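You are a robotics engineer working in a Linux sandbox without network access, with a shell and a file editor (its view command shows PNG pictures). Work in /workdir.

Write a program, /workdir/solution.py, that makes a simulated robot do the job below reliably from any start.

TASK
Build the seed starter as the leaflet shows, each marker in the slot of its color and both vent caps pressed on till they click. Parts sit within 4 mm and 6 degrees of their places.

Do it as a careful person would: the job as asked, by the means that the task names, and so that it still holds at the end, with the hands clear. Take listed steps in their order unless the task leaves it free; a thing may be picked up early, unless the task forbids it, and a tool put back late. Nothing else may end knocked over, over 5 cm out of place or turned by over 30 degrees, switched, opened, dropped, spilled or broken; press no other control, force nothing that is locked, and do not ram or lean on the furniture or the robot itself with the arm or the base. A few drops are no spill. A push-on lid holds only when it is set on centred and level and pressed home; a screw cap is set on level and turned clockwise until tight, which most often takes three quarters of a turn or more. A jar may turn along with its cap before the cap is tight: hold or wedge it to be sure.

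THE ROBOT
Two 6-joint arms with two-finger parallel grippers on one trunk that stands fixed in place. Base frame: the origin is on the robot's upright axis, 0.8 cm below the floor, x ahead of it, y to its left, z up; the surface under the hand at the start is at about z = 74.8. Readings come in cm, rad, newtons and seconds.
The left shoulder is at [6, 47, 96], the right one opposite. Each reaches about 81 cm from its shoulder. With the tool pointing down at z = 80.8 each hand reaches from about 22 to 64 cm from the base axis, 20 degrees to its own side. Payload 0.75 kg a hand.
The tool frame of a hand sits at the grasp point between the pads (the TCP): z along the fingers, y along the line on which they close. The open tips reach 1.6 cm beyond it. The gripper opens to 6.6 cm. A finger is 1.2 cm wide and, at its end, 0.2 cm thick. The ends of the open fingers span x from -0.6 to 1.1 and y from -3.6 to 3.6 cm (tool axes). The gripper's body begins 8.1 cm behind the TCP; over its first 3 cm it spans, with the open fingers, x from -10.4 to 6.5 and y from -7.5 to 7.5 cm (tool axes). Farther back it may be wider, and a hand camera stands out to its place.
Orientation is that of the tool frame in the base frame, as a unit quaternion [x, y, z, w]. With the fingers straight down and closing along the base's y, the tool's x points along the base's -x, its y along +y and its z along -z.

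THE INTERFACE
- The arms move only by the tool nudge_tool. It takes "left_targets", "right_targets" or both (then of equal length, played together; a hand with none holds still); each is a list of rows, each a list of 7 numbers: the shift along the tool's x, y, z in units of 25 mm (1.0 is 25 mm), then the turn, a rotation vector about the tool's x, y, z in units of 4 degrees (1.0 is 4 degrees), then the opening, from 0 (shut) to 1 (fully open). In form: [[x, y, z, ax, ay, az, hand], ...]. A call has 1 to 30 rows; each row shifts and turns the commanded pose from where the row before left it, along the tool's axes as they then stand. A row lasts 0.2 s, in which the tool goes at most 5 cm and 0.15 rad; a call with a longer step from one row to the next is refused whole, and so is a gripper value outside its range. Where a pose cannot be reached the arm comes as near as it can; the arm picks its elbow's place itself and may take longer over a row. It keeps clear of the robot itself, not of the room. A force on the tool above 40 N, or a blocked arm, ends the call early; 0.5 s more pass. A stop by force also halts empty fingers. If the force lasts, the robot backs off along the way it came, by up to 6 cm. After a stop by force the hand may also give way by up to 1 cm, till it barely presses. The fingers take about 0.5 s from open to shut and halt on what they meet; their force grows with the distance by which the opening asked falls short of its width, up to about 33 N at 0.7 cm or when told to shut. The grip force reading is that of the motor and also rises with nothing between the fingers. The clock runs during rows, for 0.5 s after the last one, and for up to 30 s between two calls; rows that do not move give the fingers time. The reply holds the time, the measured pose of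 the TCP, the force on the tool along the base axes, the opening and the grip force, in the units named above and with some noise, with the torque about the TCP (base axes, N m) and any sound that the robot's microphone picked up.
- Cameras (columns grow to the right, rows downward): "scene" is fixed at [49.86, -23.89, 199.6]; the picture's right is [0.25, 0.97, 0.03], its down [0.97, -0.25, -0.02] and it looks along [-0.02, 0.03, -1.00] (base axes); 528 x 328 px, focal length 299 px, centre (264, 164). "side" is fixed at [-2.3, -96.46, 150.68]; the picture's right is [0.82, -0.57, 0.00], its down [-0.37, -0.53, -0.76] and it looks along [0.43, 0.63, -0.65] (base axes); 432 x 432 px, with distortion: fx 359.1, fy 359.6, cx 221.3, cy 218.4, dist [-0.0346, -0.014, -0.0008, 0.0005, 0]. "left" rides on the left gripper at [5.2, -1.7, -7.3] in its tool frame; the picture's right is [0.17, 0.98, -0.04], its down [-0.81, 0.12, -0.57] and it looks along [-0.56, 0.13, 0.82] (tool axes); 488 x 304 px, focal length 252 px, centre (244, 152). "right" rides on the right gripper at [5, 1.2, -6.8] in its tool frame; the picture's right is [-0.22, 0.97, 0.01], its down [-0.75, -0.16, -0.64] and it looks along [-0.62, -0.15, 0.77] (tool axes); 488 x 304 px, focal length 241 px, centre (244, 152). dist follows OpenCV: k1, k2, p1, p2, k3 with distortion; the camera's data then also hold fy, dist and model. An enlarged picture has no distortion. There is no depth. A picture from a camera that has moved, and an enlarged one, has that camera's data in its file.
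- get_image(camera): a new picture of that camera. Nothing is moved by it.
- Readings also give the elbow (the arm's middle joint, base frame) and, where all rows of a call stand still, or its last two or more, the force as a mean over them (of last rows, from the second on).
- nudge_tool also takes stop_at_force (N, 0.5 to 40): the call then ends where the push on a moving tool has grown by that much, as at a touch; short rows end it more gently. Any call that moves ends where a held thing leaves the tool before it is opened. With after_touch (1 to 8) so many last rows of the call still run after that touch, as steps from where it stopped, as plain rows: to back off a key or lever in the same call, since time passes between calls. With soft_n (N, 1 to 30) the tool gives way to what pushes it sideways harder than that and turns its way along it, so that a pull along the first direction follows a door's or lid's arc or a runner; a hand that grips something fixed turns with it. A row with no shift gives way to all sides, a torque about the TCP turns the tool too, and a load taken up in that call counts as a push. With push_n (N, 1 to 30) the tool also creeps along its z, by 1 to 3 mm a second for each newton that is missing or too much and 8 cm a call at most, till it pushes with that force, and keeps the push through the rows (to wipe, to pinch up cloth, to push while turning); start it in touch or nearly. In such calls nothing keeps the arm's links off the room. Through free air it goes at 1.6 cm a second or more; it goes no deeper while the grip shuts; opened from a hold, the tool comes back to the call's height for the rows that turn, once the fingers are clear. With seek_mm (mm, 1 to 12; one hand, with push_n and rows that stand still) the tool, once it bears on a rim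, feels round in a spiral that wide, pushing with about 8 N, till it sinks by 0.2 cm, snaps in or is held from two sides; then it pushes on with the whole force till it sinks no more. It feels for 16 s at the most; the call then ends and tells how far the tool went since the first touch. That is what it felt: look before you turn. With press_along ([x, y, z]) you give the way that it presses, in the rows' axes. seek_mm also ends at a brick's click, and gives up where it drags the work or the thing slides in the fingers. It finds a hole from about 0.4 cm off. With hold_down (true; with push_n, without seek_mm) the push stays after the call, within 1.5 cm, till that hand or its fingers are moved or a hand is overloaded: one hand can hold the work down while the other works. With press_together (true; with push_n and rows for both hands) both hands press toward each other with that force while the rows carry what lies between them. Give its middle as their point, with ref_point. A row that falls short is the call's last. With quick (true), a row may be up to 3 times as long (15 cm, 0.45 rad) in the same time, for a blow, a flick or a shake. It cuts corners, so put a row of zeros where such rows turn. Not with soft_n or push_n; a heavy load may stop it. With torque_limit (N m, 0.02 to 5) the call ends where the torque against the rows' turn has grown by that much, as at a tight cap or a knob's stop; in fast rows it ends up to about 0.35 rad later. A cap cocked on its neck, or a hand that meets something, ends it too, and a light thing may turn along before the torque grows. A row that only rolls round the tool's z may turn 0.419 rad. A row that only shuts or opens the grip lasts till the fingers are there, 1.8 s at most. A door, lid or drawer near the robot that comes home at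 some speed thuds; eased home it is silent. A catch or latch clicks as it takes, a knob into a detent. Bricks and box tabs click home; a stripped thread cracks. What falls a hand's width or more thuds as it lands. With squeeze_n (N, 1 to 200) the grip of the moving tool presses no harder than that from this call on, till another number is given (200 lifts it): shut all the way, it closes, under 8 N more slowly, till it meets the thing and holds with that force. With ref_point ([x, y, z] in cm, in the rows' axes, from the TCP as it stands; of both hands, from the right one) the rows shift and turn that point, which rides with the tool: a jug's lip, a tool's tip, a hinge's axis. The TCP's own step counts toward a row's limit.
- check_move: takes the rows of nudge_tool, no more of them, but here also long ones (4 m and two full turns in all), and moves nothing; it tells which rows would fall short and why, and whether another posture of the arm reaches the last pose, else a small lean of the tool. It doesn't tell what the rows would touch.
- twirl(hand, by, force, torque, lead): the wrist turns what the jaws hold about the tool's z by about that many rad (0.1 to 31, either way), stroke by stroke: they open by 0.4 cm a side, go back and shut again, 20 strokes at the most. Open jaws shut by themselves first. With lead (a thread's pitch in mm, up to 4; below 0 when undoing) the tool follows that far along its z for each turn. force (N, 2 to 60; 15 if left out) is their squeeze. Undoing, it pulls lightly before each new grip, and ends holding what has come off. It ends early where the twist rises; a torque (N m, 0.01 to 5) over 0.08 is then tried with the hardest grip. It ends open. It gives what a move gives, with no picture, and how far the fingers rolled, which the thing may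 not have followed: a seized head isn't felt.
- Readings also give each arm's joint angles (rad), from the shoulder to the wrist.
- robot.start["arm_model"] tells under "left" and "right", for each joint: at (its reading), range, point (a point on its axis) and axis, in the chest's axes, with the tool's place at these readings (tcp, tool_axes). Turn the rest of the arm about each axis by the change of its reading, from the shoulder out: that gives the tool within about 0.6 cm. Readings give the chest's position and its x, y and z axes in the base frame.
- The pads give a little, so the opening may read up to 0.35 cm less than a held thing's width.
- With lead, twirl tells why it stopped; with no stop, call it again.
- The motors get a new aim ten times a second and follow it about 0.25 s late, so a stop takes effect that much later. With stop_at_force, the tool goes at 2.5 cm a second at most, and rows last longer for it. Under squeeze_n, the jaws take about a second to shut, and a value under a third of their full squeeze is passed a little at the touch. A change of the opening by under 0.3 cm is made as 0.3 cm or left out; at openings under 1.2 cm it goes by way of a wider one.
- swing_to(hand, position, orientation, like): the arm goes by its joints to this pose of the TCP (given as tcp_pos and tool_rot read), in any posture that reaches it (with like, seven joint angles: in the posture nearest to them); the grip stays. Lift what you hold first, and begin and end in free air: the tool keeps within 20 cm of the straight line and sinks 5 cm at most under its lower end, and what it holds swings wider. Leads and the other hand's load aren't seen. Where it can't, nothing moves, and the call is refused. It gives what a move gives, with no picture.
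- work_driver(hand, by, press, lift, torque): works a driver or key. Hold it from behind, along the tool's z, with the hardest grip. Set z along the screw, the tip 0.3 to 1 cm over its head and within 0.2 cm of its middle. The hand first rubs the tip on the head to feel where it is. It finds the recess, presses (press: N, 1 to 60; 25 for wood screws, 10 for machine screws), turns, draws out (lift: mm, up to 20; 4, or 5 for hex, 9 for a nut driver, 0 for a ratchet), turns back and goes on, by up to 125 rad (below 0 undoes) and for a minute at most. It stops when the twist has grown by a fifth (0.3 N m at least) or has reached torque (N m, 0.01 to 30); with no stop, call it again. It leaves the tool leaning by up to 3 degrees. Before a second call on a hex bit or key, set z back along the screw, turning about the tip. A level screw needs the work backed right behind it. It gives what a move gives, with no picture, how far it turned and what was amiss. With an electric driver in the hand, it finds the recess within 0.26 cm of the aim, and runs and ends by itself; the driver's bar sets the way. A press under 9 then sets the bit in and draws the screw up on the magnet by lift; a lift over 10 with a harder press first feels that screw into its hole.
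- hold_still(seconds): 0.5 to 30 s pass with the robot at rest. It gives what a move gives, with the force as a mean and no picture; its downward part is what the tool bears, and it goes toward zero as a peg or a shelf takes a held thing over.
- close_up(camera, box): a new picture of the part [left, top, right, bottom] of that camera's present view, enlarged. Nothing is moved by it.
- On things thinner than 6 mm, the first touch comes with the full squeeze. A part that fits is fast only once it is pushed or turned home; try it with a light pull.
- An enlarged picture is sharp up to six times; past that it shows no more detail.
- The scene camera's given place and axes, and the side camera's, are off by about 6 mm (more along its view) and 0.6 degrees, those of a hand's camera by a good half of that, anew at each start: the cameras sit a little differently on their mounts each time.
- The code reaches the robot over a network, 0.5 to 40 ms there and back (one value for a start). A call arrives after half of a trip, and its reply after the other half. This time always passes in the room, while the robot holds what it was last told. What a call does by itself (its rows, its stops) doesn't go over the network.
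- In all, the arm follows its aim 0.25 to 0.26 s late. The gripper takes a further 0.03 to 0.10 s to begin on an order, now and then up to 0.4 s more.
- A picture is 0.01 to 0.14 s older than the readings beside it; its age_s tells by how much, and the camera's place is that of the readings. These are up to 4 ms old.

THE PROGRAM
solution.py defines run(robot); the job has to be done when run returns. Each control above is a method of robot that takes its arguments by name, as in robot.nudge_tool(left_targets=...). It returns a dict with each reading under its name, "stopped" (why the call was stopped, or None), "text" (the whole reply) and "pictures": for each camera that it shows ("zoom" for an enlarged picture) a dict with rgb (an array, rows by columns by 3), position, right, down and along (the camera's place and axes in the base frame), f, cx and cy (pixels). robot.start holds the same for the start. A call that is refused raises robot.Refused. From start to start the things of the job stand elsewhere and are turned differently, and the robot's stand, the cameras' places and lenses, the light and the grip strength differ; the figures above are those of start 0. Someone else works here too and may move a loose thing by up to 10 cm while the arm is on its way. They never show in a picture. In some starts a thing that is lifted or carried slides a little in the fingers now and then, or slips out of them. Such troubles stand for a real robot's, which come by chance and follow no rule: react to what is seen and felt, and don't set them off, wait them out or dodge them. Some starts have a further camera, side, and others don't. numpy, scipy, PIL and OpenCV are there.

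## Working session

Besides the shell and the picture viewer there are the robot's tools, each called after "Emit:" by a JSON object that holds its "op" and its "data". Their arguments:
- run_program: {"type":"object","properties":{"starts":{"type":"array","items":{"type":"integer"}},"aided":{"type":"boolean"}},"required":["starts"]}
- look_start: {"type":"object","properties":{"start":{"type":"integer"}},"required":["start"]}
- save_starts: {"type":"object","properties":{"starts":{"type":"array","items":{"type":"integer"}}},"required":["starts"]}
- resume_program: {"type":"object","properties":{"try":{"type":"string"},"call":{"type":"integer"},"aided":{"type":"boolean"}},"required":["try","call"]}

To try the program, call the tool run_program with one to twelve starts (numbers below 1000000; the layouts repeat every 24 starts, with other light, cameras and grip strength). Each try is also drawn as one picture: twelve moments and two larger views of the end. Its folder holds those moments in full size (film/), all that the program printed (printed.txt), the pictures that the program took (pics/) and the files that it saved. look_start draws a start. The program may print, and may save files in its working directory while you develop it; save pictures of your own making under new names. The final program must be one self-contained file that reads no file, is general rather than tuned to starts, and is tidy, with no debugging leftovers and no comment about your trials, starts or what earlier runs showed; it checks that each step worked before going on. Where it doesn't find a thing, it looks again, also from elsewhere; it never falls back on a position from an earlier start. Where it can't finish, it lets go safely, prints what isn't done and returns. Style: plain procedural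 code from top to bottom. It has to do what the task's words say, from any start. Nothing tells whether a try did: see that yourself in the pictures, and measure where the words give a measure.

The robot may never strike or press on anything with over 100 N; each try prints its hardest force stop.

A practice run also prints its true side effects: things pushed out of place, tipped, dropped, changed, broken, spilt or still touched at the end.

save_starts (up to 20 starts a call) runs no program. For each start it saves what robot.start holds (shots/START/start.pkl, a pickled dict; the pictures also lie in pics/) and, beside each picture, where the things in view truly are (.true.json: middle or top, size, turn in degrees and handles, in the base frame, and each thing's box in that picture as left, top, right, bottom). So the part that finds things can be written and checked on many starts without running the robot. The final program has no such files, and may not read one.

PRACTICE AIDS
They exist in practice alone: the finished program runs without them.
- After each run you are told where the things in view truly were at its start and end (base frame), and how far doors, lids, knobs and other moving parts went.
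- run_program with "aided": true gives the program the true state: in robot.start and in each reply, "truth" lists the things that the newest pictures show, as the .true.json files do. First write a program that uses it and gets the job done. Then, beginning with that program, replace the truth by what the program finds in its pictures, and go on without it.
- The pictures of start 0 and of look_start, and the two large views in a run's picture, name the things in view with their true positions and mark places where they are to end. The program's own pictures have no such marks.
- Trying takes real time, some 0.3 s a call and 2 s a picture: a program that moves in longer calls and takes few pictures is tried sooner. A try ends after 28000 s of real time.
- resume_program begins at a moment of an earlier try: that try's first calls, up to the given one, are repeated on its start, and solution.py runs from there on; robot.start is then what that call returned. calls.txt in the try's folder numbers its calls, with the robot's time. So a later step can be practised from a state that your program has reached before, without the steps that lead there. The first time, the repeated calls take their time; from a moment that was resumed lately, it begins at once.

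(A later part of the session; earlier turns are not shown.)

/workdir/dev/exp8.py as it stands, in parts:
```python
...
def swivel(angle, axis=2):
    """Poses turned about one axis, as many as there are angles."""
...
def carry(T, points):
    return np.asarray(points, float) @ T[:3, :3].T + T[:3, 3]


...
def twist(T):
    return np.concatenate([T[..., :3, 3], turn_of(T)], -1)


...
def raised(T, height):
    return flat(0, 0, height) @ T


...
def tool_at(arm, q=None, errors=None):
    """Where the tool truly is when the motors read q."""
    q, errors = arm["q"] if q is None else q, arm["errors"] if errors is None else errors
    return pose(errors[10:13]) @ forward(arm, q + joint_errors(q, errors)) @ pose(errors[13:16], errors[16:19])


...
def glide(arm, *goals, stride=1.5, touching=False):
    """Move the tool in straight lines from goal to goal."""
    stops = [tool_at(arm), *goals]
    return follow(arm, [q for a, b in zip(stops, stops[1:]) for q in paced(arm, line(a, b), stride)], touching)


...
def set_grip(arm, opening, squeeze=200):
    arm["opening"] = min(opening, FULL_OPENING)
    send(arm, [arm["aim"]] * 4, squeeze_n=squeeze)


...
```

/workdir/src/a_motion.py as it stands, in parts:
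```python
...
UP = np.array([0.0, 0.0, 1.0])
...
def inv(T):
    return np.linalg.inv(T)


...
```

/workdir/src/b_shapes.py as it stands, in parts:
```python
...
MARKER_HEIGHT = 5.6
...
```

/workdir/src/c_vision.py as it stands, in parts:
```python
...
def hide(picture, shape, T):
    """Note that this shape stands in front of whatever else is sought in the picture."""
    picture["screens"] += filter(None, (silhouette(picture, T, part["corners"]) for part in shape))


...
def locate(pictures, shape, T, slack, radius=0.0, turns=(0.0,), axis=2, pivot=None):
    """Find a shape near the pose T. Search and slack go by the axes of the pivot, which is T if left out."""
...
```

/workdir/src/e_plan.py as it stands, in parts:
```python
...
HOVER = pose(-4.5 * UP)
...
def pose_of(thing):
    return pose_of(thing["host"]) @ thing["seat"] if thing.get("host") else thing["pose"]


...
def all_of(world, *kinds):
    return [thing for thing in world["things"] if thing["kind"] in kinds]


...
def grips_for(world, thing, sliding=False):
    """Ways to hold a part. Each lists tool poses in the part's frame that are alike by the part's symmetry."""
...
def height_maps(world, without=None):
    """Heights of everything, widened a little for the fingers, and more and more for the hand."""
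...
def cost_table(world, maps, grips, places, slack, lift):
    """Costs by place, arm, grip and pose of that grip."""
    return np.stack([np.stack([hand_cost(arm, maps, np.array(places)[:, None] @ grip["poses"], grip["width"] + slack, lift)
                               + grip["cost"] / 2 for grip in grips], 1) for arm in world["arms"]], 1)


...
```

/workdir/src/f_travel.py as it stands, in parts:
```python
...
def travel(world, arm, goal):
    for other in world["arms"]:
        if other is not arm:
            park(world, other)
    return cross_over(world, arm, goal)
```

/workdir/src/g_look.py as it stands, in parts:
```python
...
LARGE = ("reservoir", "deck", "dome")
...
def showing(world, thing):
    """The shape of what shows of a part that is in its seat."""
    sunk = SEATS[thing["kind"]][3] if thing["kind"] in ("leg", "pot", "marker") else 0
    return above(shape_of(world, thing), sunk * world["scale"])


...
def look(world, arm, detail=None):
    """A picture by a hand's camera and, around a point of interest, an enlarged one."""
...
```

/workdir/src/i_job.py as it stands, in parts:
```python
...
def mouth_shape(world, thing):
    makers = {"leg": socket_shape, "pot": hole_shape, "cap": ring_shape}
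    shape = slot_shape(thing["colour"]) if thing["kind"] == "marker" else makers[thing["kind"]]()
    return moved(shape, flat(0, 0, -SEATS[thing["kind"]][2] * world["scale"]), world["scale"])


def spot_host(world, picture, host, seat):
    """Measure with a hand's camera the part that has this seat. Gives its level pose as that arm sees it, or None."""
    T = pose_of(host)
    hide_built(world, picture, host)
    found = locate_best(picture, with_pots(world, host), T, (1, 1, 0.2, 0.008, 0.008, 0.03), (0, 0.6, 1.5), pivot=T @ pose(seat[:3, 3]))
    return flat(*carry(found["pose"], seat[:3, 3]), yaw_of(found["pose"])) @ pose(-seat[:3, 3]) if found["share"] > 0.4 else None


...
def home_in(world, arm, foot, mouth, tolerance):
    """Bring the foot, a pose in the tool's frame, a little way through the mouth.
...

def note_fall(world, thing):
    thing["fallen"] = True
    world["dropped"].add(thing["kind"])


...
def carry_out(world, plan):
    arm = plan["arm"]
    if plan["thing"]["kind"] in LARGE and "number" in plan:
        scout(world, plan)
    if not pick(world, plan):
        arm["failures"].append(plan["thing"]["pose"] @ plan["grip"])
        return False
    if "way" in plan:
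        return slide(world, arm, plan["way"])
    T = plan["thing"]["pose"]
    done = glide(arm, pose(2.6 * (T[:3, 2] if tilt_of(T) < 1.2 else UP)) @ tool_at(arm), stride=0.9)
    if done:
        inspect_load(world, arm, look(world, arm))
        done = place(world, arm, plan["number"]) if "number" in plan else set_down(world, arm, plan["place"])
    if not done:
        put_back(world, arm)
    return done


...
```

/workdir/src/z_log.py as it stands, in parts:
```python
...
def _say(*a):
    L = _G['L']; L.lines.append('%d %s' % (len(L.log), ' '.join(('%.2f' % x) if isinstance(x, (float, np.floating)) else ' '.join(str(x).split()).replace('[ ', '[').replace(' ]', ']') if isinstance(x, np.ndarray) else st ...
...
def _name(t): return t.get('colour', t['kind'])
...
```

```bash
cd /workdir && cat src/g_look.py src/z_log.py; cat dev/tilts.py; cat mk
```

```text
# ---------------------------------------------------------------- looking

AMOUNTS = {"leg": 4, "pot": 6, "cap": 2}
LARGE = ("reservoir", "deck", "dome")


def close_up(world, camera, picture, pixel, zoom):
    span = np.array(picture["rgb"].shape[1::-1]) / zoom
    corner = np.clip(pixel - span / 2, 0, span * (zoom - 1))
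    reply = world["robot"].close_up(camera=camera, box=[*corner.tolist(), *(corner + span).tolist()])
    return dict(make_picture(reply["pictures"]["zoom"]), place=picture["place"])


def overview(world):
    """A sharp picture of the whole table from above, with both arms out of the way."""
    for arm in world["arms"]:
        park(world, arm)
    scene = world["scene"]
    zoom = DOTS * (scene["place"][2, 3] - world["table"]) / scene["f"]
    stride = 0.98 * np.array(scene["rgb"].shape[1::-1]) / zoom
    ground = np.insert(CORNER + np.mgrid[2:EXTENT[0] - 6:2, 2:EXTENT[1] - 2:2].reshape(2, -1).T, 2, world["table"], axis=1)
    pixels = project(scene, ground)
    pixels = pixels[within(scene, pixels, 0)]
    cells = np.unique((pixels - pixels.min(0)) // stride, axis=0)
    view = top_view([close_up(world, "scene", scene, pixels.min(0) + (cell + 0.5) * stride, zoom) for cell in cells], world["table"])
    world["wood"] = view["wood"]
    return view


def built_on(world, host):
    """Everything that is built into a part, directly or not."""
    return [thing for child in world["things"] if child.get("host") is host for thing in [child] + built_on(world, child)]


def showing(world, thing):
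    """The shape of what shows of a part that is in its seat."""
    sunk = SEATS[thing["kind"]][3] if thing["kind"] in ("leg", "pot", "marker") else 0
    return above(shape_of(world, thing), sunk * world["scale"])


def pot_rims(world, host):
    """The tops of the pots that are in a part, which sit true enough to go by."""
    return [part for pot in all_of(world, "pot") if pot.get("host") is host for part in moved(shape_of(world, pot)[1:], pot["seat"])]


def with_pots(world, host):
    return shape_of(world, host) + pot_rims(world, host)


def hide_built(world, picture, host):
    for thing in built_on(world, host):
        if thing["kind"] != "pot":
            hide(picture, showing(world, thing), pose_of(thing))


def forget(world, thing):
    world["things"] = [other for other in world["things"] if other is not thing]


def keep_above_table(world, thing):
    thing["pose"] = raised(thing["pose"], max(0, world["table"] - lumps_of(world, thing)[0][:, 2].min()))


def uncovered(world, view, things=None):
    mask = np.zeros(view["rgb"].shape[:2], np.uint8)
    for thing in world["things"] if things is None else things:
        mask |= covered(view, [np.vstack(LUMPS[thing["kind"]]) * world["scale"]], pose_of(thing))
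    return cv2.dilate(mask, np.ones((5, 5))) == 0


def recheck(world, view, thing, radius=0.8):
    """Look from above for a thing near where it is believed to be."""
    T = pose_of(thing)
    upright = thing["kind"] not in LARGE and tilt_of(T) < 0.5
    view = dict(view, screens=list(view["screens"]))
    if radius < 2:
        hide_built(world, view, thing)
    found = locate_best(view, with_pots(world, thing), T, (radius, radius, 0.002, 0.002, 0.002, 0.002 if upright else radius / 8), (0, radius),
                        turns=(0.0,) if upright else np.arange(-2 * round(radius), 2 * round(radius) + 1) * 0.03, pivot=pose(T[:3, 3]))
    if found["share"] > 0.45:
        put(thing, found["pose"])
    return found["share"] > 0.45


def find_stack(world, view):
    """Look for what has been built so far by its topmost large part. Tells whether it is seen."""
    stack = [thing for thing in all_of(world, *LARGE) if thing.get("host") or built_on(world, thing)]
    top = max(stack, key=lambda thing: LARGE.index(thing["kind"]), default=None)
    return not top or recheck(world, view, top) or bool(view["screens"]) or recheck(world, view, top, 3) or recheck(world, view, top, 12)


def review(world, view):
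    """Bring the places of the known things up to date and forget those that do not show. Gives those that may only be hidden."""
    for thing in loose(world, *LARGE):
        found = thing.get("fallen") and find_fallen(world, view, thing)
        if found:
            thing["pose"] = found["pose"]
            keep_above_table(world, thing)
            hide(view, shape_of(world, thing), thing["pose"])
        elif thing.get("fallen") or not (built_on(world, thing) or recheck(world, view, thing)):
            forget(world, thing)
    world["stack seen"] = find_stack(world, view)
    view["screens"] = []
    gone = [thing for thing in loose(world, *AMOUNTS) if thing.get("fallen") or not recheck(world, view, thing)]
    for thing in gone:
        forget(world, thing)
    shown = np.uint8(uncovered(world, view))
    return [dict(thing, score=0.7) for thing in gone
            if not thing.get("fallen") and cv2.mean(shown, covered(view, lumps_of(world, thing), np.eye(4)))[0] < 0.75]


def find_strays(world, view, free, kinds, image, radius):
    """Look for small things where they may have fallen: on top of others and in the open seats."""
    finds, free = [], free & uncovered(world, view, all_of(world, "pot", "cap"))
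    for perch in all_of(world, *LARGE) if "pot" not in kinds else ():
        if not any(thing["kind"] in LARGE for thing in built_on(world, perch)):
            lump = lumps_of(world, perch)[0]
            finds += find_small(world, view, (covered(view, [lump], np.eye(4)) > 0) & (free | (perch["kind"] == "dome")), image, kinds, radius, lump[:, 2].max())
    if "pot" in kinds:
        finds = find_by_paint(world, view, free, {"kind": "pot"})
    for kind in kinds:
        for host, number in itertools.product(all_of(world, SEATS[kind][0]), open_seats(world, kind)):
            T = pose_of(host) @ seat_poses(world, kind)[number]
            if locate([view], showing(world, {"kind": kind})[kind == "pot":], T, (0.15, 0.15, 0.05, 0.002, 0.002, 0.002))["share"] > 0.65:
                finds.append({"kind": kind, "pose": T, "score": 0.8 if kind == "pot" else 0.7, "fallen": True})
    return finds


def middle_of(world, thing):
    return pose_of(thing) @ pose(LUMPS[thing["kind"]][0][:, 2].max() * 0.6 * world["scale"] * UP)


def survey_small(world, view, free, hidden, kinds, image, radius):
    """Look for missing things of these kinds. They may be hidden where they were; a place where a hand has looked in vain counts for less."""
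    finds = [thing for thing in hidden if thing["kind"] in kinds]
    lacking = [kind for kind in kinds if len(all_of(world, kind)) < AMOUNTS[kind]]
    astray = [kind for kind in lacking if kind in world["dropped"] or (kind == "pot" and world["paints"])]
    finds += find_small(world, view, free & uncovered(world, view), image, lacking, radius) if lacking else []
    finds += find_strays(world, view, free, astray, image, radius) if astray else []
    for found in sorted(finds, key=lambda found: -found["score"] * 0.6 ** sum(size((found["pose"] - T)[:3, 3]) < 1.5 for T in world["vacant"])):
        known = [project(view, middle_of(world, thing)[:3, 3]) for thing in all_of(world, found["kind"]) + [found]]
        if len(known) <= AMOUNTS[found["kind"]] and all(size(pixel - known[-1]) > 1.2 * radius * DOTS for pixel in known[:-1]):
            world["things"].append(found)


def markers_of(world, colour):
    return [marker for marker in all_of(world, "marker") if marker["colour"] == colour]


def survey_markers(world, view, free):
    """Note what looks like a lying marker. If one of those that should still be in the rack is missing, find the rack anew."""
    for colour in COLOURS if world["paints"] else ():
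        finds = find_by_paint(world, view, free & uncovered(world, view, loose(world, "pot")), {"kind": "marker", "colour": colour})
        if finds:
            for marker in filter(is_lying, markers_of(world, colour)):
                forget(world, marker)
            world["things"].append(max(finds, key=lambda found: found["score"]))
    colours, racks = world["racked"], all_of(world, "rack")
    if not all(markers_of(world, colour) for colour in colours):
        others = [thing for thing in world["things"] if thing["kind"] != "rack" and thing.get("colour") not in colours]
        yaws = [yaw_of(racks[0]["pose"])] if racks and len(colours) < 3 else np.arange(0, np.pi, 0.025)
        found = find_rack(world, view, free & uncovered(world, view, others), colours, yaws)
        if found:
            world["things"] = others + [{"kind": "rack", "pose": found[0]}] + [
                {"kind": "marker", "colour": colour, "pose": found[0] @ sized(world, flat((holder - 2.5) * RACK_PITCH, 0, RACK_FLOOR))}
                for colour, holder in found[1].items()]


def find_missing(world, view, hidden=()):
    """Look for all things whose places are not known. Gives the corners of the leaflet, among whose drawings nothing is sought."""
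    for kind in LARGE:
        if not all_of(world, kind):
            found = find_dome(world, view, uncovered(world, view)) if kind == "dome" else find_frame(world, view, {"kind": kind})
            if found:
                world["things"].append({"kind": kind, "pose": found["pose"]})
    free = view["table"].copy()
    leaflet = find_leaflet(world, view, free & uncovered(world, view))
    if leaflet is not None:
        free &= covered(view, [leaflet], np.eye(4)) == 0
    free &= (cv2.blur(np.float32(view["plain"]), (121, 121)) > 0.2) | ~uncovered(world, view, all_of(world, *LARGE))
    survey_small(world, view, free, hidden, ["pot"], view["clay"], 2.5)
    survey_markers(world, view, free)
    survey_small(world, view, free, hidden, ["leg", "cap"], view["pale"], 1.2)
    return leaflet


def survey(world, view):
    """Look everything over from above."""
    map_room(world, find_missing(world, view, review(world, view)))


def look_around(world, kind):
    """Look from elsewhere, with the hands' cameras over one part of the table after another, until a loose part of this kind shows clearly."""
    for arm, heading, reach in itertools.product(world["arms"], (0.9, 0.2), (34, 47, 60)):
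        doubtful = loose(world, kind)
        if any(thing.get("score", 1) > 0.5 for thing in doubtful):
            return
        T = flat(*arm["shoulder"][:2], world["table"] + 26, -heading * np.sign(arm["shoulder"][1])) @ hand_pose((reach, 0, 0), 0)
        arm["opening"] = FULL_OPENING
        if headroom(height_maps(world)[2], T, hand_points(world, arm)) > 3 and travel(world, arm, T):
            view = top_view(look(world, arm), world["table"], least_score=0.5)
            view["hue"] += world["wood"] - view["wood"]
            for thing in doubtful:
                forget(world, thing)
            find_missing(world, view, doubtful)


def look_down(world, arm, point):
    """An enlarged picture by the scene camera around a point at which this arm works."""
    scene = world["scene"]
    picture = close_up(world, "scene", scene, project(scene, point), len(scene["rgb"]) * size(point - scene["place"][:3, 3]) / scene["f"] / 36)
    elbow = pose(arm["shoulder"]) @ swivel(arm["q"][0]) @ swivel(arm["q"][1], 1) @ pose(arm["links"][0] * UP)
    hide(picture, [piece(block(3.5, 3.5, [-arm["links"][0], 4]), None)], elbow)
    hide(picture, [piece(block(3.5, 3.5, [-4, arm["links"][1] + 4]), None)], elbow @ swivel(arm["q"][2], 1))
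    hide(picture, [piece(HAND_BODY, None)] + finger_shape(arm["width"], 7.5), tool_at(arm))
    return picture


def mount_camera(arm):
    """Learn how the camera sits on the hand from where the fingers show in its picture."""
    data = arm["robot"].start["pictures"][arm["side"]]
    picture = make_picture(dict(data, rgb=np.maximum(data["rgb"], 0.55 * np.percentile(data["rgb"], 80))))
    arm["bracket"] = picture["place"] = inv(forward(arm, arm["q"])) @ picture["read"]
    finds = [fit([picture], finger_shape(arm["width"]), pose(shift), (0.4, 0.4, 0.4, 0.006, 0.006, 0.006), (12, 6, 3, 2), np.eye(4))
             for shift in itertools.product((-0.5, 0, 0.5), repeat=3)]
    arm["mount"] = inv(max(finds, key=lambda found: found["count"] * found["share"])["pose"]) @ arm["bracket"]
    arm["view"] = dict(picture, place=arm["mount"])


def look(world, arm, detail=None):
    """A picture by a hand's camera and, around a point of interest, an enlarged one."""
    pictures = [make_picture(world["robot"].get_image(camera=arm["side"])["pictures"][arm["side"]])]
    arm["q"] = inverse(arm, pictures[0]["read"] @ inv(arm["bracket"]))
    pictures[0]["place"] = tool_at(arm) @ arm["mount"]
    if detail is not None:
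        pictures.append(close_up(world, arm["side"], pictures[0], project(pictures[0], detail), 2.5))
    for picture in pictures:
        hide(picture, finger_shape(jaw_width(arm), 7.5), tool_at(arm))
    return pictures




import pickle as _pickle, time as _time, traceback as _tb, sys as _sys
np.set_printoptions(precision=2, suppress=True, linewidth=200)
_G = {}
class _Logged:
    def __init__(s, robot):
        s.r = robot; s.start = dict(robot.start, **_G.get('start', {})); s.Refused = robot.Refused; s.log = []; s.notes = []; s.fits = []; s.lines = []; s.worlds = []
    def __getattr__(s, name):
        def f(**kw):
            t = _time.time()
            try: r = getattr(s.r, name)(**kw)
            except s.Refused as e:
                s.log.append(dict(name=name, kw=kw, refused=str(e))); _say('REFUSED', e); raise
            rec = {k: v for k, v in r.items() if k != 'pictures'}
            rec['pictures'] = {c: {a: b for a, b in p.items() if a != 'rgb'} for c, p in r.get('pictures', {}).items()}
            s.log.append(dict(name=name, kw=kw, r=rec, dt=_time.time() - t))
            for p in r.get('pictures', {}).values(): p['id'] = len(s.log)
            if name == 'nudge_tool':
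                odd = [l for l in r['text'].split('\n') if not l.startswith(('clock', 'left_', 'right_', 'chest', 'left joints', 'right joints', 'stops so'))]
                if odd: _say('  TEXT', ' | '.join(odd).replace('tool went since the first touch', '').replace('stopped in row ', 'stop ').replace(' and bears again, or is held from two sides', '')[:200])
            return r
        return f
def _say(*a):
    L = _G['L']; L.lines.append('%d %s' % (len(L.log), ' '.join(('%.2f' % x) if isinstance(x, (float, np.floating)) else ' '.join(str(x).split()).replace('[ ', '[').replace(' ]', ']') if isinstance(x, np.ndarray) else str(x) for x in a)))
def _wrap(name):
    def deco(g):
        if name in globals():
            f = globals()[name]
            globals()[name] = lambda *a, **k: g(f, *a, **k)
    return deco
@_wrap('make_picture')
def _(f, data): return dict(f(data), id=data.get('id'))
@_wrap('locate')
def _(f, pictures, shape, T, *a, **k):
    r = f(pictures, shape, T, *a, **k)
    if pictures[0].get('id'):
        who = _sys._getframe(2).f_code.co_name; L = _G['L']
        if _G.get('quiet'): return r
        L.fits.append(dict(who=who, at=len(L.log), pics=[dict(id=p['id'], place=p['place'], screens=list(p['screens'])) for p in pictures], shape=shape, T=T, a=a, k=k, r=r))
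        d = twist(inv(T) @ r['pose'])
        if who not in ('inspect_load', '<genexpr>', 'gapes'): _say('    fit#%d' % (len(L.fits) - 1), who, r['share'], r['count'], d[:3], np.degrees(d[3:]).round(1))
    return r
for _n in ('locate_best', 'locate_marker'):
    @_wrap(_n)
    def _(f, p, shape, T, *a, **k):
        _G['quiet'] = 1; r = f(p, shape, T, *a, **k); _G['quiet'] = 0; who = _sys._getframe(2).f_code.co_name.replace('<genexpr>', 'confirm'); L = _G['L']; d = twist(inv(T) @ r['pose'])
        L.fits.append(dict(who=who, at=len(L.log), pics=[dict(id=p['id'], place=p['place'], screens=list(p['screens']))], shape=shape, T=T, a=a, k=k, r=r))
        _say('    fit#%d' % (len(L.fits) - 1), who, r['share'], r['count'], d[:3], np.degrees(d[3:]).round(1)); return r
@_wrap('inspect_load')
def _(f, world, arm, *a, **kw):
    h = arm['hold']; n = len(_G['L'].fits); r = f(world, arm, *a, **kw); d = twist(inv(h) @ arm['hold']); F = _G['L'].fits
    k = min(range(n, len(F)), key=lambda k: abs(F[k]['r']['pose'] - tool_at(arm) @ arm['hold']).sum())
    _say('    fit#%d' % k, 'load' if k == n else 'SLID', F[k]['r']['share'], F[k]['r']['count'], d[:3], np.degrees(d[3:]).round(1)); return r
def _snap(world):
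    w = {k: v for k, v in world.items() if k not in ('robot', 'scene', 'room', 'top', 'paints')}
    w['arms'] = [{k: v for k, v in a.items() if k not in ('robot', 'view')} for a in world['arms']]; w['eye'] = world['scene']['place']
    _G['L'].worlds.append((len(_G['L'].log), _pickle.dumps(w)))
def _name(t): return t.get('colour', t['kind'])
@_wrap('survey')
def _(f, world, *a):
    old = {id(t): (t, pose_of(t)[:3, 3].copy()) for t in world['things']}
    f(world, *a); _snap(world)
    new = [_name(t) + '(%.0f,%.0f%s)' % (*pose_of(t)[:2, 3], ' lying' * int(tilt_of(pose_of(t)) > .5)) for t in world['things'] if not any(_name(o) == _name(t) and size(p - pose_of(t)[:3, 3]) < .7 for o, p in old.values())]
    _say('SURVEY', len(world['things']), *(new if old else []), *['%s z%.1f t%.2f' % (_name(t), t['pose'][2, 3] - world['table'], tilt_of(t['pose'])) for t in world['things'] if t.get('fallen')])
@_wrap('least_squares')
def _(f, *a, **k):
    r = f(*a, **k); _G['ls'] = r; return r
@_wrap('get_bearings')
def _(f, world):
    _G['world'] = world
    r = f(world); n = len(world['errors'])
    _say('CAL table', world['table'], 'scale %.4f' % world['scale'], 'prior', size(world['errors']), 'tool', world['errors'][13:16], world['errors'][32:35], 'res', size(_G['ls'].fun[n:].reshape(-1, 6)).round().astype(int))
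    return r
@_wrap('pick')
def _(f, world, plan):
    t = plan['thing']; _snap(world)
    _say('PICK', _name(t), plan['arm']['side'], pose_of(t)[:2, 3].round(), 'lean', np.pi - tilt_of(plan['grip']), 'w', plan['width'], 'to', plan.get('number'))
    r = f(world, plan); _say(' picked' if r else ' PICK FAILED', 'width', plan['arm']['width']); return r
@_wrap('look_around')
def _(f, world, kind):
    n = len(_G['L'].log); f(world, kind)
    if len(_G['L'].log) > n: _snap(world); _say('AROUND', kind, *['%s %s %.2f' % (_name(t), t['pose'][:3, 3].round(1), t.get('score', 0)) for t in loose(world, kind)])
_DROPS = {}
@_wrap('send')
def _(f, arm, aims, **k):
    t = arm['load']
    if t and _DROPS.get(t['kind']) and len(aims) > 11 and _sys._getframe(3).f_code.co_name == 'cross_over' and not t.get('was') and arm['width'] > .4:
        t['was'] = 1
        if _DROPS[t['kind']].pop(0):
            n = int(np.random.default_rng().integers(5, len(aims) - 4)); f(arm, aims[:n]); _say('DROP', t['kind'], (tool_at(arm) @ arm['hold'])[:3, 3].round())
            arm['opening'] = min(6.6, arm['gauge'] + 1); f(arm, aims[n:n + 3]); arm['opening'] = 0; f(arm, [arm['aim']] * 4); return False
    r = f(arm, aims, **k); _G['L'].log[-1].update(aim=aims[-1], q=arm['q']); return r
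for _n in ('place', 'set_down', 'slide', 'press_home'):
    @_wrap(_n)
    def _(f, *a, _n=_n):
        r = f(*a); _say(' ' + _n, 'ok' if r else 'FAILED'); return r
_run = run
def run(robot):
    L = _G['L'] = _Logged(robot); t0 = _time.time()
    try:
        _run(L)
        w = _G['world']; look_down(w, w['arms'][0], pose_of(all_of(w, 'reservoir')[0])[:3, 3] + 8 * UP)
    except Exception:
        _say(_tb.format_exc()[-900:]); print(_tb.format_exc()[-120:])
    finally:
        _say('END real %.0f cpu %.0f' % (_time.time() - t0, _time.process_time()))
        if 'world' in _G: _snap(_G['world'])
        st = dict(L.start); st['pictures'] = {c: dict(p) for c, p in st['pictures'].items()}
        _pickle.dump(dict(log=L.log, notes=L.notes, fits=L.fits, worlds=L.worlds, start=st), open('log.pkl', 'wb'))
        open('trace.txt', 'w').write('\n'.join(L.lines) + '\n')
"""tilts.py RUN [from] : true marker tilts (signed by side, deck frame) whenever they change, with the trace line"""
import sys;sys.path.insert(0,'/workdir/dev')
from show import *
run,L=load(sys.argv[1].replace('_','_start'));first=int(sys.argv[2]) if len(sys.argv)>2 else 0;end=int(sys.argv[3]) if len(sys.argv)>3 else 9999
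notes={}
for l in open(run+'/trace.txt'):
    if any(k in l for k in ('PICK','pecks','felt','down','pressed','place','STRAIGHT','snap','deeper','lean ')):notes.setdefault(int(l.split()[0]),[]).append(' '.join(l.split()[1:])[:60].replace('0.','.'))
last=None
for i,c in enumerate(L['log'],1):
    t=c.get('r',{}).get('truth')
    if not t or i<first or i>end:continue
    s=' '.join('%s%d'%(x['name'][0],x['tilt']) for x in t if 'marker' in x['name'])
    d=[(x['centre'][:2],x['tilt']) for x in t if x['name']=='pot deck']
    s+=' D%s'%(' '.join(map(str,(*d[0][0],d[0][1]))) if d else '')
    if s!=last or i in notes:print(i,s if s!=last else '',' | '.join(notes.get(i,[])))
    last=s
#!/bin/bash
# mk [RUN_START CALL]...: with arguments, the program resumes from the world noted at that call; UNTIL=kind stops there
cd /workdir; cat src/[a-y]_*.py src/z_log.py > solution.py
if [ -n "$1" ]; then python3 - "$@" >> solution.py <<'P'
import sys,pickle,zlib,base64
sys.path.insert(0,'/workdir/dev')
from paints import *
R={}
for r,call in zip(sys.argv[1::2],sys.argv[2::2]):
    run,L=load(r.replace('_','_start'));call=int(call)
    w=pickle.loads([w for n,w in L['worlds'] if n==call][-1])
    sc=dict(L['start']['pictures']['scene']);sc['rgb']=sc['rgb']*0
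    j,v=list(views(run,L))[1];v=v();w1=wat(L,j+12);learn_paints(w1,v)
    w['paints']={k:np.uint8(x*20+.5) for k,x in w1['paints'].items()}
    R[[c['r']['clock'] for c in L['log'][:call] if 'clock' in c.get('r',{})][-1]]=(pickle.dumps(w),sc,L['start']['arm_model'])
print('_RES=%r'%base64.b64encode(zlib.compress(pickle.dumps(R))))
print('''_R=_pickle.loads(__import__('zlib').decompress(__import__('base64').b64decode(_RES)));_run2=run
def run(robot):
    _G['w'],sc,am=_R[min(_R,key=lambda t:abs(t-robot.start['clock']))];_G['start']=dict(pictures=dict(scene=sc),arm_model=am)
    if 'left_tcp_pos' not in robot.start:_G['start']=dict(robot.hold_still(seconds=.5),**_G['start'])
    _run2(robot)
def get_bearings(world):
    w=_pickle.loads(_G['w']);world['scene']['place']=w.pop('eye');_G['world']=world
    for a,b in zip(world['arms'],w.pop('arms')):a.update(b);take_readings(a,a['robot'].start);a['view']=dict(make_picture(a['robot'].get_image(camera=a['side'])['pictures'][a['side']]),place=a['mount'])
    world.update(w);world['paints']={k:np.float32(x/20) for k,x in w['paints'].items()};map_room(world,None);world['top']=widened(paint(np.zeros(MAP_CELLS,np.uint8),world['corners'],1),.6);return True''')
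P
fi
[ -n "$UNTIL" ] && cat >> solution.py <<P
@_wrap('fill_seats')
def _(f, world, kind):
    if kind == '$UNTIL': raise world['robot'].Refused('enough')
    f(world, kind)
P
[ -n "$DROPS" ] && echo "_DROPS.update($DROPS)" >> solution.py
python3 -m pyflakes solution.py 2>/dev/null | grep -v "redefinition\|_" | head; python3 -c "import ast;ast.parse(open('/workdir/solution.py').read())"
```

```bash
cd /workdir && cat t; cat dev/domeoff.py; cat dev/bites.py | head -30; for r in 112 118 119 120 121 122; do echo == $r; awk '/PICK dome/{f=1} f' runs/052_start$r/trace.txt | grep -E "PICK|pecks|down|felt|pressed|seated|confirm |FAILED|snap|NOT" | grep -v "fit#" | cut -c1-100 | sed 's/0\././g' | head -24; done
```

```text
#!/bin/bash
# t RUN_START from-pattern [lines] [exclude]
sed -n "/${2:-CAL}/,\$p" /workdir/runs/${1/_/_start}/trace.txt | grep -v "${4:-sight}" | cut -c1-${W:-150} | head -n ${3:-60} | sed -E 's/(-?)0\.([0-9])/\1.\2/g; s/-?0\. /0 /g; s/-?0\.\]/0]/g; s/ +/ /g; s/inspect_load/load/; s/seat_from_//; s/; the commanded pose is now the measured one/ SYNC/; s/\.\]/]/g; s/([0-9])\. /\1 /g'
"""offset of the held dome from its seat at the last look before it goes down"""
import sys,glob;sys.path.insert(0,'/workdir/dev')
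from show import *
for d in sorted(sum([glob.glob('/workdir/runs/%s_start*'%p) for p in sys.argv[1:]],[])):
    try:L=pickle.load(open(d+'/log.pkl','rb'))
    except Exception:continue
    F=L['fits'];ks=[k for k,f in enumerate(F) if f['who']=='seat_through_dome']
    if not ks:continue
    k=ks[0];m=twist(inv(F[k]['r']['pose'])@F[k-2]['r']['pose']);M=inv(F[k]['r']['pose'])@F[k-2]['r']['pose'];c=F[k]['at'];side=L['log'][c-1]['kw']['camera']
    print(d[-12:],m[:3].round(2),'tilt',M[:2,2].round(3),'yaw %.3f'%((yaw_of(M)+1.57)%np.pi-1.57),'corr',twist(inv(F[k]['T'])@F[k]['r']['pose'])[:2].round(2),'F',L['log'][c]['r'][side+'_force'][2],[L['log'][j]['r'][side+'_width'] for j in (c-2,c)])
import sys;sys.path.insert(0,'/workdir/dev')
from show import *
import re
kind=sys.argv[1];rows=[]
for d in sorted(sum([glob.glob('/workdir/runs/%s_start*'%p) for p in sys.argv[2:]],[])):
    try:L=pickle.load(open(d+'/log.pkl','rb'))
    except Exception:continue
    k=None;lines=open(d+'/trace.txt').read().split('\n');first=False
    for n,l in enumerate(lines):
        if ' PICK ' in l and 'FAILED' not in l:k=l.split()[2];side=l.split()[3];first=True
        if 'pecks' in l and k==kind and first:
            first=False
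            c=int(l.split()[0]);b=[float(x) for x in re.search(r'bite \[(.*?)\]',l)[1].split()]
            A,B=L['log'][c-2],L['log'][c-1]
            p0,p1=(np.array(x['r'][side+'_tcp_pos']) for x in (A,B));out=unit((p0-[6,47*(1 if side=='left' else -1),0])*[1,1,0]);dp=p1-p0
            rows.append((B['q'][2],'%s %d %s bend %.2f bite %s out %.2f lat %.2f dz %.2f daim %s dq %s %s'%(d[-12:].replace('start',''),c,side[0],B['q'][2],np.round(b,2),dp@out,np.cross(out,dp)[2],dp[2],np.round((B['aim']-A['aim'])[[1,2,4]]*1e3).astype(int),np.round((B['q']-A['q'])[[1,2,4]]*1e3).astype(int),'FELT' if 'felt' in ' '.join(lines[n:n+4]) else '')))
rows.sort()
print(len(rows))
for n,(b,r) in enumerate(rows):
    if n<22 or 'FELT' in r:print(r)
== 112
644 PICK dome right [54. -34.] lean .13 w 1.46 to 0
664    pecks 2 bite [.23 -.07 -.43] [-6. -7. -1.]
672    pecks 6 bite [.16 -.03 -.35] [-8. -9. 1.]
673    down [.27 -.11 .19] [4. 2. 1.]
674    seated [-.01 -.13 .26 -. .03 .]
687    pecks 2 bite [.22 -.05 -.24] [-3. -4. -.]
697    pecks 8 bite [.18 .04 -.45] [-6. -7. -1.]
698    down [.21 -.03 -.07] [1. 1. 4.]
699    seated [.18 -.13 .02 -. -. .]
703    confirm .95 [.18 -.15 .03] .00
713 PICK cap left [31. 11.] lean .38 w 3.02 to 1
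731    pecks 4 bite [.06 -.03 -.46] [-8. 8. -.]
732    down [.19 -.09 .2] [-2. 1. 5.]
736    confirm .53 [-.1 .02 .19] .01
746    pecks 7 bite [.07 -.02 -.09] [-3. 3. 2.]
747    pressed [-.04 -.02 -.15] [-. 2. 9.]
748    pressed [-.12 .06 -.16] [2. -2. 15.]
749    pressed [-.14 .1 -.21] [6. -5. 17.]
750   TEXT heard: snap
750    pressed [-.18 .09 -.29] [4. -4. 22.]
754    confirm .38 [-.11 -.03 .15] .01
754 PICK cap right [45. -5.] lean .13 w 3.02 to 0
777    pecks 7 bite [.18 .02 -.19] [-6. -7. 3.]
778   TEXT the right : [.1, -.04, -.1] | heard: snap | stop 3 (right hand): it sank; the commande
== 118
650 PICK dome right [7. -33.] lean .38 w 1.49 to 0
674    pecks 3 bite [.23 .23 -.52] [-6. -8. -2.]
683    pecks 7 bite [.04 .16 -.48] [-5. -7. .]
684    down [.21 .28 .03] [2. 5. 8.]
685    seated [.21 .24 .09 . . .01]
689    confirm .80 [.28 .15 -.01] .00
702 PICK cap left [39. 11.] lean .25 w 3.07 to 0
725    pecks 9 bite [. -.08 -.44] [-6. 11. .]
726    down [.12 -.21 .11] [3. -8. 9.]
730    confirm 1.00 [-.02 .06 .2] .01
736    pecks 3 bite [.07 -.2 -.12] [-3. 4. 2.]
737    pressed [.06 -.21 -.19] [. -1. 11.]
738    pressed [-.06 -.2 -.25] [-2. 4. 15.]
739   TEXT heard: snap
739    pressed [-.03 -.08 -.32] [-. 1. 18.]
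743    confirm 1.00 [.01 .08 .09] .02
743 PICK cap right [47. -21.] lean .25 w 3.07 to 1
766    pecks 8 bite [.07 .05 -.57] [-11. -1. -.]
767    down [.1 .07 .15] [1. 1. 2.]
771    confirm .56 [-.02 -.06 .3] .01
778    pecks 4 bite [.01 .09 -.15] [-5. -6. 3.]
779    pressed [-.07 -.05 -.26] [-2. -3. 1.]
780   TEXT heard: snap
780    pressed [-.07 -.09 -.32] [9. 9. 16.]
== 119
645 PICK dome right [65. -45.] lean .25 w 4.05 to 0
662    pecks 1 bite [-.14 .02 -.5] [-8. -1. -2.]
670    pecks 6 bite [-.12 .07 -.31] [-4. -7. -1.]
671    down [. .02 -.04] [-3. -2. 6.]
672    seated [.04 .08 -.04 .01 -. .]
676    confirm .98 [.07 .05 .01] .00
686 PICK cap left [51. 11.] lean .25 w 2.92 to 0
713    pecks 12 bite [.17 -.1 -.28] [-5. 4. 1.]
714    down [.24 -.18 .07] [3. -2. 6.]
718    confirm .95 [-.09 .06 .3] .00
728    pecks 7 bite [.42 -.31 -.13] [2. -3. 2.]
729    pressed [.49 -.23 -.31] [-2. 1. 9.]
730   TEXT heard: snap
730    pressed [.47 -.22 -.38] [-5. 3. 14.]
734    confirm .92 [-.05 .01 .14] .01
734 PICK cap right [48. -31.] lean .13 w 2.92 to 1
756    pecks 7 bite [.12 .08 -.14] [-7. -7. 4.]
757   TEXT the right : [.05, .08, -.55] | heard: snap | stop 3 (right hand): it sank; the command
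757    felt [.25 .26 .02 .01 -. -.] [-4. -5. 8.]
761    confirm .94 [-.03 .04 .03] .01
767    pecks 3 bite [.1 .11 -.13] [-5. -6. 4.]
768    pressed [-.08 .02 -.21] [-2. -2. 12.]
772    confirm 1.00 [-.04 .03 .03] .01
== 120
690 PICK dome right [5. -57.] lean .13 w 1.54 to 0
709    pecks 2 bite [.23 -.09 -.42] [-2. -5. -1.]
714    pecks 3 bite [.15 . -.33] [-5. -6. 1.]
715    down [.35 -.07 .23] [2. 4. 11.]
717    felt [.84 -.12 -.21 -.01 -.04 .01] [2. 3. 4.]
718    seated [.35 -.06 -.23 -.01 . .01]
722    confirm .88 [.37 -.05 -.22] .01
735 PICK cap left [38. 13.] lean .38 w 3.19 to 1
757    pecks 5 bite [-.08 -.16 -.54] [-7. 7. -.]
758    down [-.04 -.27 .13] [3. -5. 1.]
762    confirm .46 [-.07 .03 .19] .01
767    pecks 2 bite [.13 -.19 -.23] [-6. 8. 1.]
768    pressed [.16 -.16 -.28] [1. -2. 12.]
769    pressed [.14 -.11 -.32] [2. -4. 16.]
770   TEXT heard: snap
770    pressed [.1 -.06 -.4] [1. -4. 2.]
774    confirm .59 [-.03 .07 .08] .00
774 PICK cap right [4. -34.] lean .13 w 3.19 to 0
791    pecks 2 bite [.09 .05 -.42] [-3. -6. 1.]
792    down [.19 .05 .1] [-. -2. 1.]
796    confirm .59 [.11 .18 .22] .01
801    pecks 2 bite [.1 .15 -.16] [-5. -6. 4.]
802    pressed [.04 .16 -.21] [-. . 12.]
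803   TEXT heard: snap
== 121
604 PICK dome right [63. -38.] lean .13 w 1.42 to 0
622    pecks 2 bite [.09 .13 -.5] [-7. -9. -3.]
626    pecks 2 bite [.13 .1 -.48] [-6. -9. .]
627    down [.19 .2 -.02] [9. 9. -1.]
628    seated [.18 .05 -.03 -. . -.]
632    confirm .96 [.25 -. -.06] .00
642 PICK cap right [47. -22.] lean .38 w 2.94 to 1
660    pecks 4 bite [.06 .05 -.42] [-7. -7. .]
661    down [.31 .13 .03] [5. 4. 9.]
665    confirm .41 [.04 .04 .16] .01
670    pecks 2 bite [.11 .07 -.17] [-9. -8. 3.]
671    pressed [.23 . -.22] [3. 2. 12.]
672    pressed [.22 -.08 -.29] [-4. -3. 14.]
673   TEXT heard: snap
673    pressed [.18 -.05 -.34] [2. 3. 18.]
677    confirm .32 [-.07 -.04 .17] .00
677 PICK cap left [36. 6.] lean .25 w 2.94 to 0
697    pecks 5 bite [.03 -.11 -.42] [-4. 6. 1.]
698    down [.13 -.21 .06] [6. -8. 1.]
702    confirm .97 [.28 .1 .24] .01
707    pecks 2 bite [.05 -.15 -.2] [-8. 13. 2.]
708    pressed [.08 -.08 -.24] [-1. 3. 1.]
709   TEXT heard: snap
709    pressed [.1 -.12 -.34] [-2. 4. 14.]
== 122
604 PICK dome right [5. -43.] lean .13 w 1.39 to 0
623    pecks 3 bite [.05 -.17 -.45] [-7. -7. -3.]
632    pecks 7 bite [.11 .02 -.09] [-6. -8. 4.]
634    felt [.11 -.29 .01 -.05 -.03 -.01] [-2. -2. 2.]
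635    seated [.02 -.02 -.06 -.02 -.01 .]
639    confirm .92 [.03 -.16 -.1] .01
649 PICK cap right [3. -2.] lean .13 w 2.88 to 1
668    pecks 5 bite [.06 -.02 -.36] [-6. -8. 1.]
669    down [.11 .09 .21] [7. 7. 1.]
673    confirm .39 [-.13 .01 .57] .01
679    pecks 3 bite [.19 .2 .05] [-8. -11. 3.]
680    pressed [.2 .15 .01] [3. 5. 14.]
681    pressed [.1 .03 -.03] [4. 5. 18.]
682   TEXT heard: snap
682    pressed [.08 .03 -.12] [-2. -1. 19.]
686    confirm .39 [-.11 .02 .37] .00
686 PICK cap right [29. -12.] lean .13 w 2.88 to 0
708    pecks 7 bite [.08 .08 -.6] [-7. -5. .]
709   TEXT heard: snap
709    down [.18 .14 .03] [2. 2. 11.]
713    confirm .50 [-.09 -.04 .02] .00
718    pecks 2 bite [.07 .12 -.19] [-8. -6. 3.]
719    pressed [.01 .07 -.21] [1. 1. 11.]
723    confirm .50 [-.06 -.03 .04] .00
```

```bash
cd /workdir && cp -r src bak/src12 && sed -n '/^def locate(/,$p' src/c_vision.py
```

```text
def locate(pictures, shape, T, slack, radius=0.0, turns=(0.0,), axis=2, pivot=None):
    """Find a shape near the pose T. Search and slack go by the axes of the pivot, which is T if left out."""
    pivot = T if pivot is None else pivot
    local = inv(pivot) @ T
    shape = moved(shape, local)
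    start = search(pictures[0], shape, pivot, radius, turns, axis) if radius else pivot
    found = fit(pictures, shape, start, slack, guess=pivot)
    return dict(found, pose=found["pose"] @ local)


def merit(found):
    return found["count"] * (2 - 1 / max(found["share"], 0.1))


def locate_best(picture, shape, T, slack, radii, **options):
    """The best find from searches of several widths."""
    return max((locate([picture], shape, T, slack, radius, **options) for radius in radii), key=lambda found: found["count"] * found["share"])


def locate_marker(picture, shape, T, along, across):
    """A standing marker shows faintly: go by how its colour differs from the background, and try many starts."""
    tone, rgb = shape[0]["tone"], cv2.GaussianBlur(picture["rgb"], (0, 0), 0.7)
    change = TONES[tone][0] - np.median(rgb[:len(rgb) // 3], axis=(0, 1))
    picture = dict(picture, tones={tone: rgb @ np.float32(unit(change - change.mean()) / 100)})
    starts = [T @ flat(x, y, 0) for x in np.arange(-along, along + 0.1, 0.5) for y in np.arange(-across, across + 0.1, 0.25)]
    finds = [fit([picture], shape, start, (0.1 + along / 3, across, 0.12, 0.06, 0.04, 0.06), guess=T) for start in starts]
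    return max(finds, key=lambda found: found["contrast"] * (1 - size((found["pose"] - T)[:3, 3]) / 10))
```

```bash
cd /workdir && for r in 112 118 119 120 121 122; do grep -B3 "PICK dome" runs/052_start$r/trace.txt | grep -E "SURVEY|PICK" | tr '\n' '|' | cut -c1-200; echo; done; sed -n '/^def fit(/,/^def locate(/p' src/c_vision.py
```

```text
642 SURVEY 22|644 PICK dome right [54. -34.] lean 0.13 w 1.46 to 0|

648 SURVEY 22|650 PICK dome right [70. -33.] lean 0.38 w 1.49 to 0|

643 SURVEY 22|645 PICK dome right [65. -45.] lean 0.25 w 4.05 to 0|

688 SURVEY 22|690 PICK dome right [50. -57.] lean 0.13 w 1.54 to 0|

602 SURVEY 22|604 PICK dome right [63. -38.] lean 0.13 w 1.42 to 0|

602 SURVEY 22|604 PICK dome right [50. -43.] lean 0.13 w 1.39 to 0|

def fit(pictures, shape, T, slack, reaches=(6, 3, 2), guess=None):
    """Pull a shape's edges onto the pictures. slack: how far it may be from guess, along and about its own axes."""
    guess = T if guess is None else guess
    prior = np.diag(np.array(slack, float) ** -2)
    result = {"pose": T, "share": 0.0, "count": 0, "weight": np.zeros((6, 6)), "contrast": 0.0}
    for reach in reaches:
        slopes, gaps, widths, falls = [], [], [], []
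        for picture in pictures:
            points, pixels, normals, pieces = trace(picture, shape, T)
            if len(points):
                view = inv(picture["place"]) @ T
                seen = carry(view, points)
                zoom = picture["f"] / seen[:, 2]
                gap, fall = find_edges(picture, shape, pixels, normals, pieces, round(reach * max(1, np.median(zoom) / 35)))
                push = np.c_[normals, -(normals * seen[:, :2]).sum(1) / seen[:, 2]] * zoom[:, None] @ view[:3, :3]
                slopes.append(np.c_[push, np.cross(points, push)])
                gaps.append(gap), widths.append(0.4 + 0.012 * zoom), falls.append(fall)
        if sum(map(len, gaps)) < 8:
            return dict(result, share=0.0, count=0, contrast=0.0)
        slopes, gaps, widths, falls = map(np.concatenate, (slopes, gaps, widths, falls))
        sharp = np.clip(falls / SHARP_EDGE - 0.5, 0, 1)
        step = np.zeros(6)
        for loose in (reach, reach / 2, reach / 3, reach / 4):
            miss = (gaps - slopes @ step) / widths
            trust = sharp / (1 + (miss / max(1.0, loose)) ** 2) ** 1.5 / widths ** 2
            trust *= min(0.5, 40 / (sharp.sum() + 1))
            weight = slopes.T @ (slopes * trust[:, None])
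            step = np.linalg.solve(weight + prior, slopes.T @ (trust * gaps) + prior @ twist(inv(T) @ guess))
        T = T @ pose(step[:3], step[3:])
        matched = (abs(miss) < 2) & (falls > SHARP_EDGE)
        result = {"pose": T, "share": matched.mean(), "count": matched.sum(), "weight": weight, "contrast": np.sqrt(falls[matched]).sum() / max(len(falls), 20)}
    return result


def search(picture, shape, T, radius, turns=(0.0,), axis=2):
    """Coarse search: slide the shape by up to radius across one of its axes and try some turns about that axis."""
    view = inv(picture["place"]) @ T
    points = trace(picture, shape, T, 12)[0]
    middle = points.mean(0) if len(points) else shape[0]["corners"].mean(0)
    zoom = picture["f"] / np.linalg.norm(carry(view, middle))
    count = int(np.clip(radius * zoom / 1.5, 2, 14))
    blur = max(1, round(0.6 * radius * zoom / count))
    grid = np.mgrid[-count:count + 1, -count:count + 1].reshape(2, -1).T / count
    grid = grid[(grid ** 2).sum(1) < 1.1]
    shifts = np.insert(grid * radius, axis, 0, axis=1) @ T[:3, :3].T
    slopes = {}
    for tone in {part["tone"] for part in shape} - {None}:
        if (tone, blur) not in picture["tones"]:
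            soft = np.atleast_3d(cv2.GaussianBlur(likeness(picture, tone), (0, 0), blur))
            slope = np.stack(np.gradient(soft, axis=(1, 0)), -1) * np.float32(-2.5 * blur)
            picture["tones"][tone, blur] = np.take_along_axis(slope, size(slope).argmax(-1)[..., None, None], 2)[:, :, 0] if tone == "any" else slope[:, :, 0]
        slopes[tone] = picture["tones"][tone, blur]
    best, best_score = T, 0.0
    for turn in turns:
        turned = T @ swivel(turn, axis)
        points, _, normals, pieces = trace(picture, shape, turned, 12)
        if len(points) < 6:
            continue
        pixels = project(picture, carry(turned, points)[:, None] + shifts)
        tones = np.array([part["tone"] for part in shape])[pieces]
        fall = np.zeros(pixels.shape[:2])
        for tone in set(tones):
            fall[tones == tone] = (sample(slopes[tone], pixels[tones == tone]) * normals[tones == tone, None]).sum(-1)
        fall[tones == "any"] = abs(fall[tones == "any"])
        score = (fall / (abs(fall) + 0.15) * within(picture, pixels)).mean(0) * (1 - 0.15 * (grid ** 2).sum(1))
        if score.max() > best_score:
            best, best_score = pose(shifts[score.argmax()]) @ turned, score.max()
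    return best


def locate(pictures, shape, T, slack, radius=0.0, turns=(0.0,), axis=2, pivot=None):
```

```bash
cd /workdir && ./ed <<'E'
ed('i','''def note_fall(world, thing):''','''def slot_and_lean(world, arm, marker):
    """Measure a marker in its slot. Gives the seat's pose as this arm sees it, or None, and how far the marker leans."""
    wide, near = look(world, arm, carry(pose_of(marker), 3.5 * UP))
    T, shape = spot_host(world, wide, marker["host"], marker["seat"]), showing(world, marker)
    if T is None:
        return None, 0
    T = T @ marker["seat"]
    found = max((locate([near], shape, T @ swivel(turn, 0), (0.1, 0.08, 0.05, 0.03, 0.02, 0.04)) for turn in np.arange(-0.12, 0.13, 0.04)), key=merit)
    hide(near, shape, found["pose"])
    slot = locate([near], mouth_shape(world, marker), T, (0.1, 0.1, 0.04, 0.001, 0.001, 0.003))
    T = slot["pose"] if slot["share"] > 0.5 else T
    lean = carry(inv(T) @ found["pose"], MARKER_HEIGHT * UP)[1] / MARKER_HEIGHT
    _say('   lean ', _name(marker), np.degrees(lean), found["share"], slot["share"])
    return T, abs(lean)


def straighten(world, marker):
    """A marker has play in its slot and tips to one side if the deck is rocked. Bring it upright between jaws that do not quite shut."""
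    grips = grips_for(world, marker)
    costs = cost_table(world, height_maps(world, marker), grips, [pose_of(marker)], 2.7, 3)[0]
    a, g, k = np.unravel_index(costs.argmin(), costs.shape)
    arm, grip = world["arms"][a], grips[g]["poses"][k]
    arm["opening"] = 3
    _say('STRAIGHT', _name(marker), arm["side"], costs.min())
    if not (np.isfinite(costs.min()) and travel(world, arm, pose_of(marker) @ grip @ HOVER)):
        return
    for _ in range(3):
        target, lean = slot_and_lean(world, arm, marker)
        if lean < 0.05:
            break
        if home_in(world, arm, inv(grip), raised(target, 0.55), 0.07):
            set_grip(arm, 0.4)
            _say('   lean shut', arm["width"], twist(inv(target) @ tool_at(arm) @ inv(grip)))
            set_grip(arm, 3)
        glide(arm, target @ grip @ HOVER)


def note_fall(world, thing):''',
'''    arm = plan["arm"]
    if plan["thing"]["kind"] in LARGE and "number" in plan:
''','''    arm = plan["arm"]
    if plan["thing"]["kind"] in LARGE and "number" in plan:
        for marker in all_of(world, "marker") if plan["thing"]["kind"] == "dome" else ():
            straighten(world, marker)
''')
E
./mk 052_118 648 052_112 642 052_119 643 052_120 688 052_121 602 052_122 602
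```

```text
(no output)
```

Emit:
{"op": "resume_program", "data": {"try": "052_start118", "call": 648, "aided": true}}

```text
start 118: the program ran to its end; ended at 1403 s after 327 calls; force stops 0; side effects: none; picture: runs/054_start118/film.png
truly, at the start (base frame, cm): water reservoir middle [46.6, -7.1, 76.4], turned 179.0 degrees; deck leg middle [34.3, 7.9, 77.5], turned -126.0 degrees; deck leg middle [43.0, -43.7, 77.5], turned 71.0 degrees; deck leg middle [32.0, -22.1, 77.5], turned 167.0 degrees; deck leg middle [46.8, -28.6, 77.5], turned -133.0 degrees; pot deck middle [55.2, 25.3, 76.2], turned -91.0 degrees; sown pot middle [45.2, 8.2, 77.9], turned -80.0 degrees; tomato marker middle [38.4, -32.6, 78.4], turned -94.0 degrees; sown pot middle [32.9, 23.0, 77.9], turned 136.0 degrees; squash marker middle [39.2, -20.2, 78.4], turned -94.0 degrees; sown pot middle [30.9, 30.6, 77.9], turned 75.0 degrees; basil marker middle [37.5, -40.9, 78.4], turned -94.0 degrees; sown pot middle [47.4, 47.2, 77.9], turned -43.0 degrees; carrot marker middle [38.9, -24.4, 78.4], turned -94.0 degrees; sown pot middle [41.4, 25.9, 77.9], turned -91.0 degrees; radish marker middle [37.8, -36.7, 78.4], turned -94.0 degrees
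truly, at the end (base frame, cm): water reservoir middle [42.6, -6.2, 76.4], turned -169.0 degrees; deck leg middle [52.4, -0.7, 77.8], turned -128.0 degrees; deck leg middle [32.8, -11.7, 77.8], turned 74.0 degrees; deck leg middle [31.5, -4.7, 77.8], turned 164.0 degrees; deck leg middle [53.8, -7.7, 77.8], turned -148.0 degrees; pot deck middle [42.7, -6.1, 80.5], turned -169.0 degrees; sown pot middle [49.7, -8.2, 78.4], turned -70.0 degrees; tomato marker middle [50.6, -12.1, 82.5], turned -169.0 degrees; sown pot middle [35.4, -3.9, 78.3], turned 131.0 degrees; squash marker middle [44.0, -12.8, 82.5], turned -169.0 degrees; sown pot middle [43.3, -9.7, 78.3], turned -69.0 degrees; basil marker middle [37.4, -14.1, 82.5], turned -169.0 degrees; sown pot middle [36.7, -10.9, 78.3], turned -139.0 degrees; carrot marker middle [48.0, 1.9, 82.5], turned -169.0 degrees; sown pot middle [42.0, -2.7, 78.3], turned -124.0 degrees; radish marker middle [41.4, 1.1, 82.5], turned -169.0 degrees
The seed starter is built.
```

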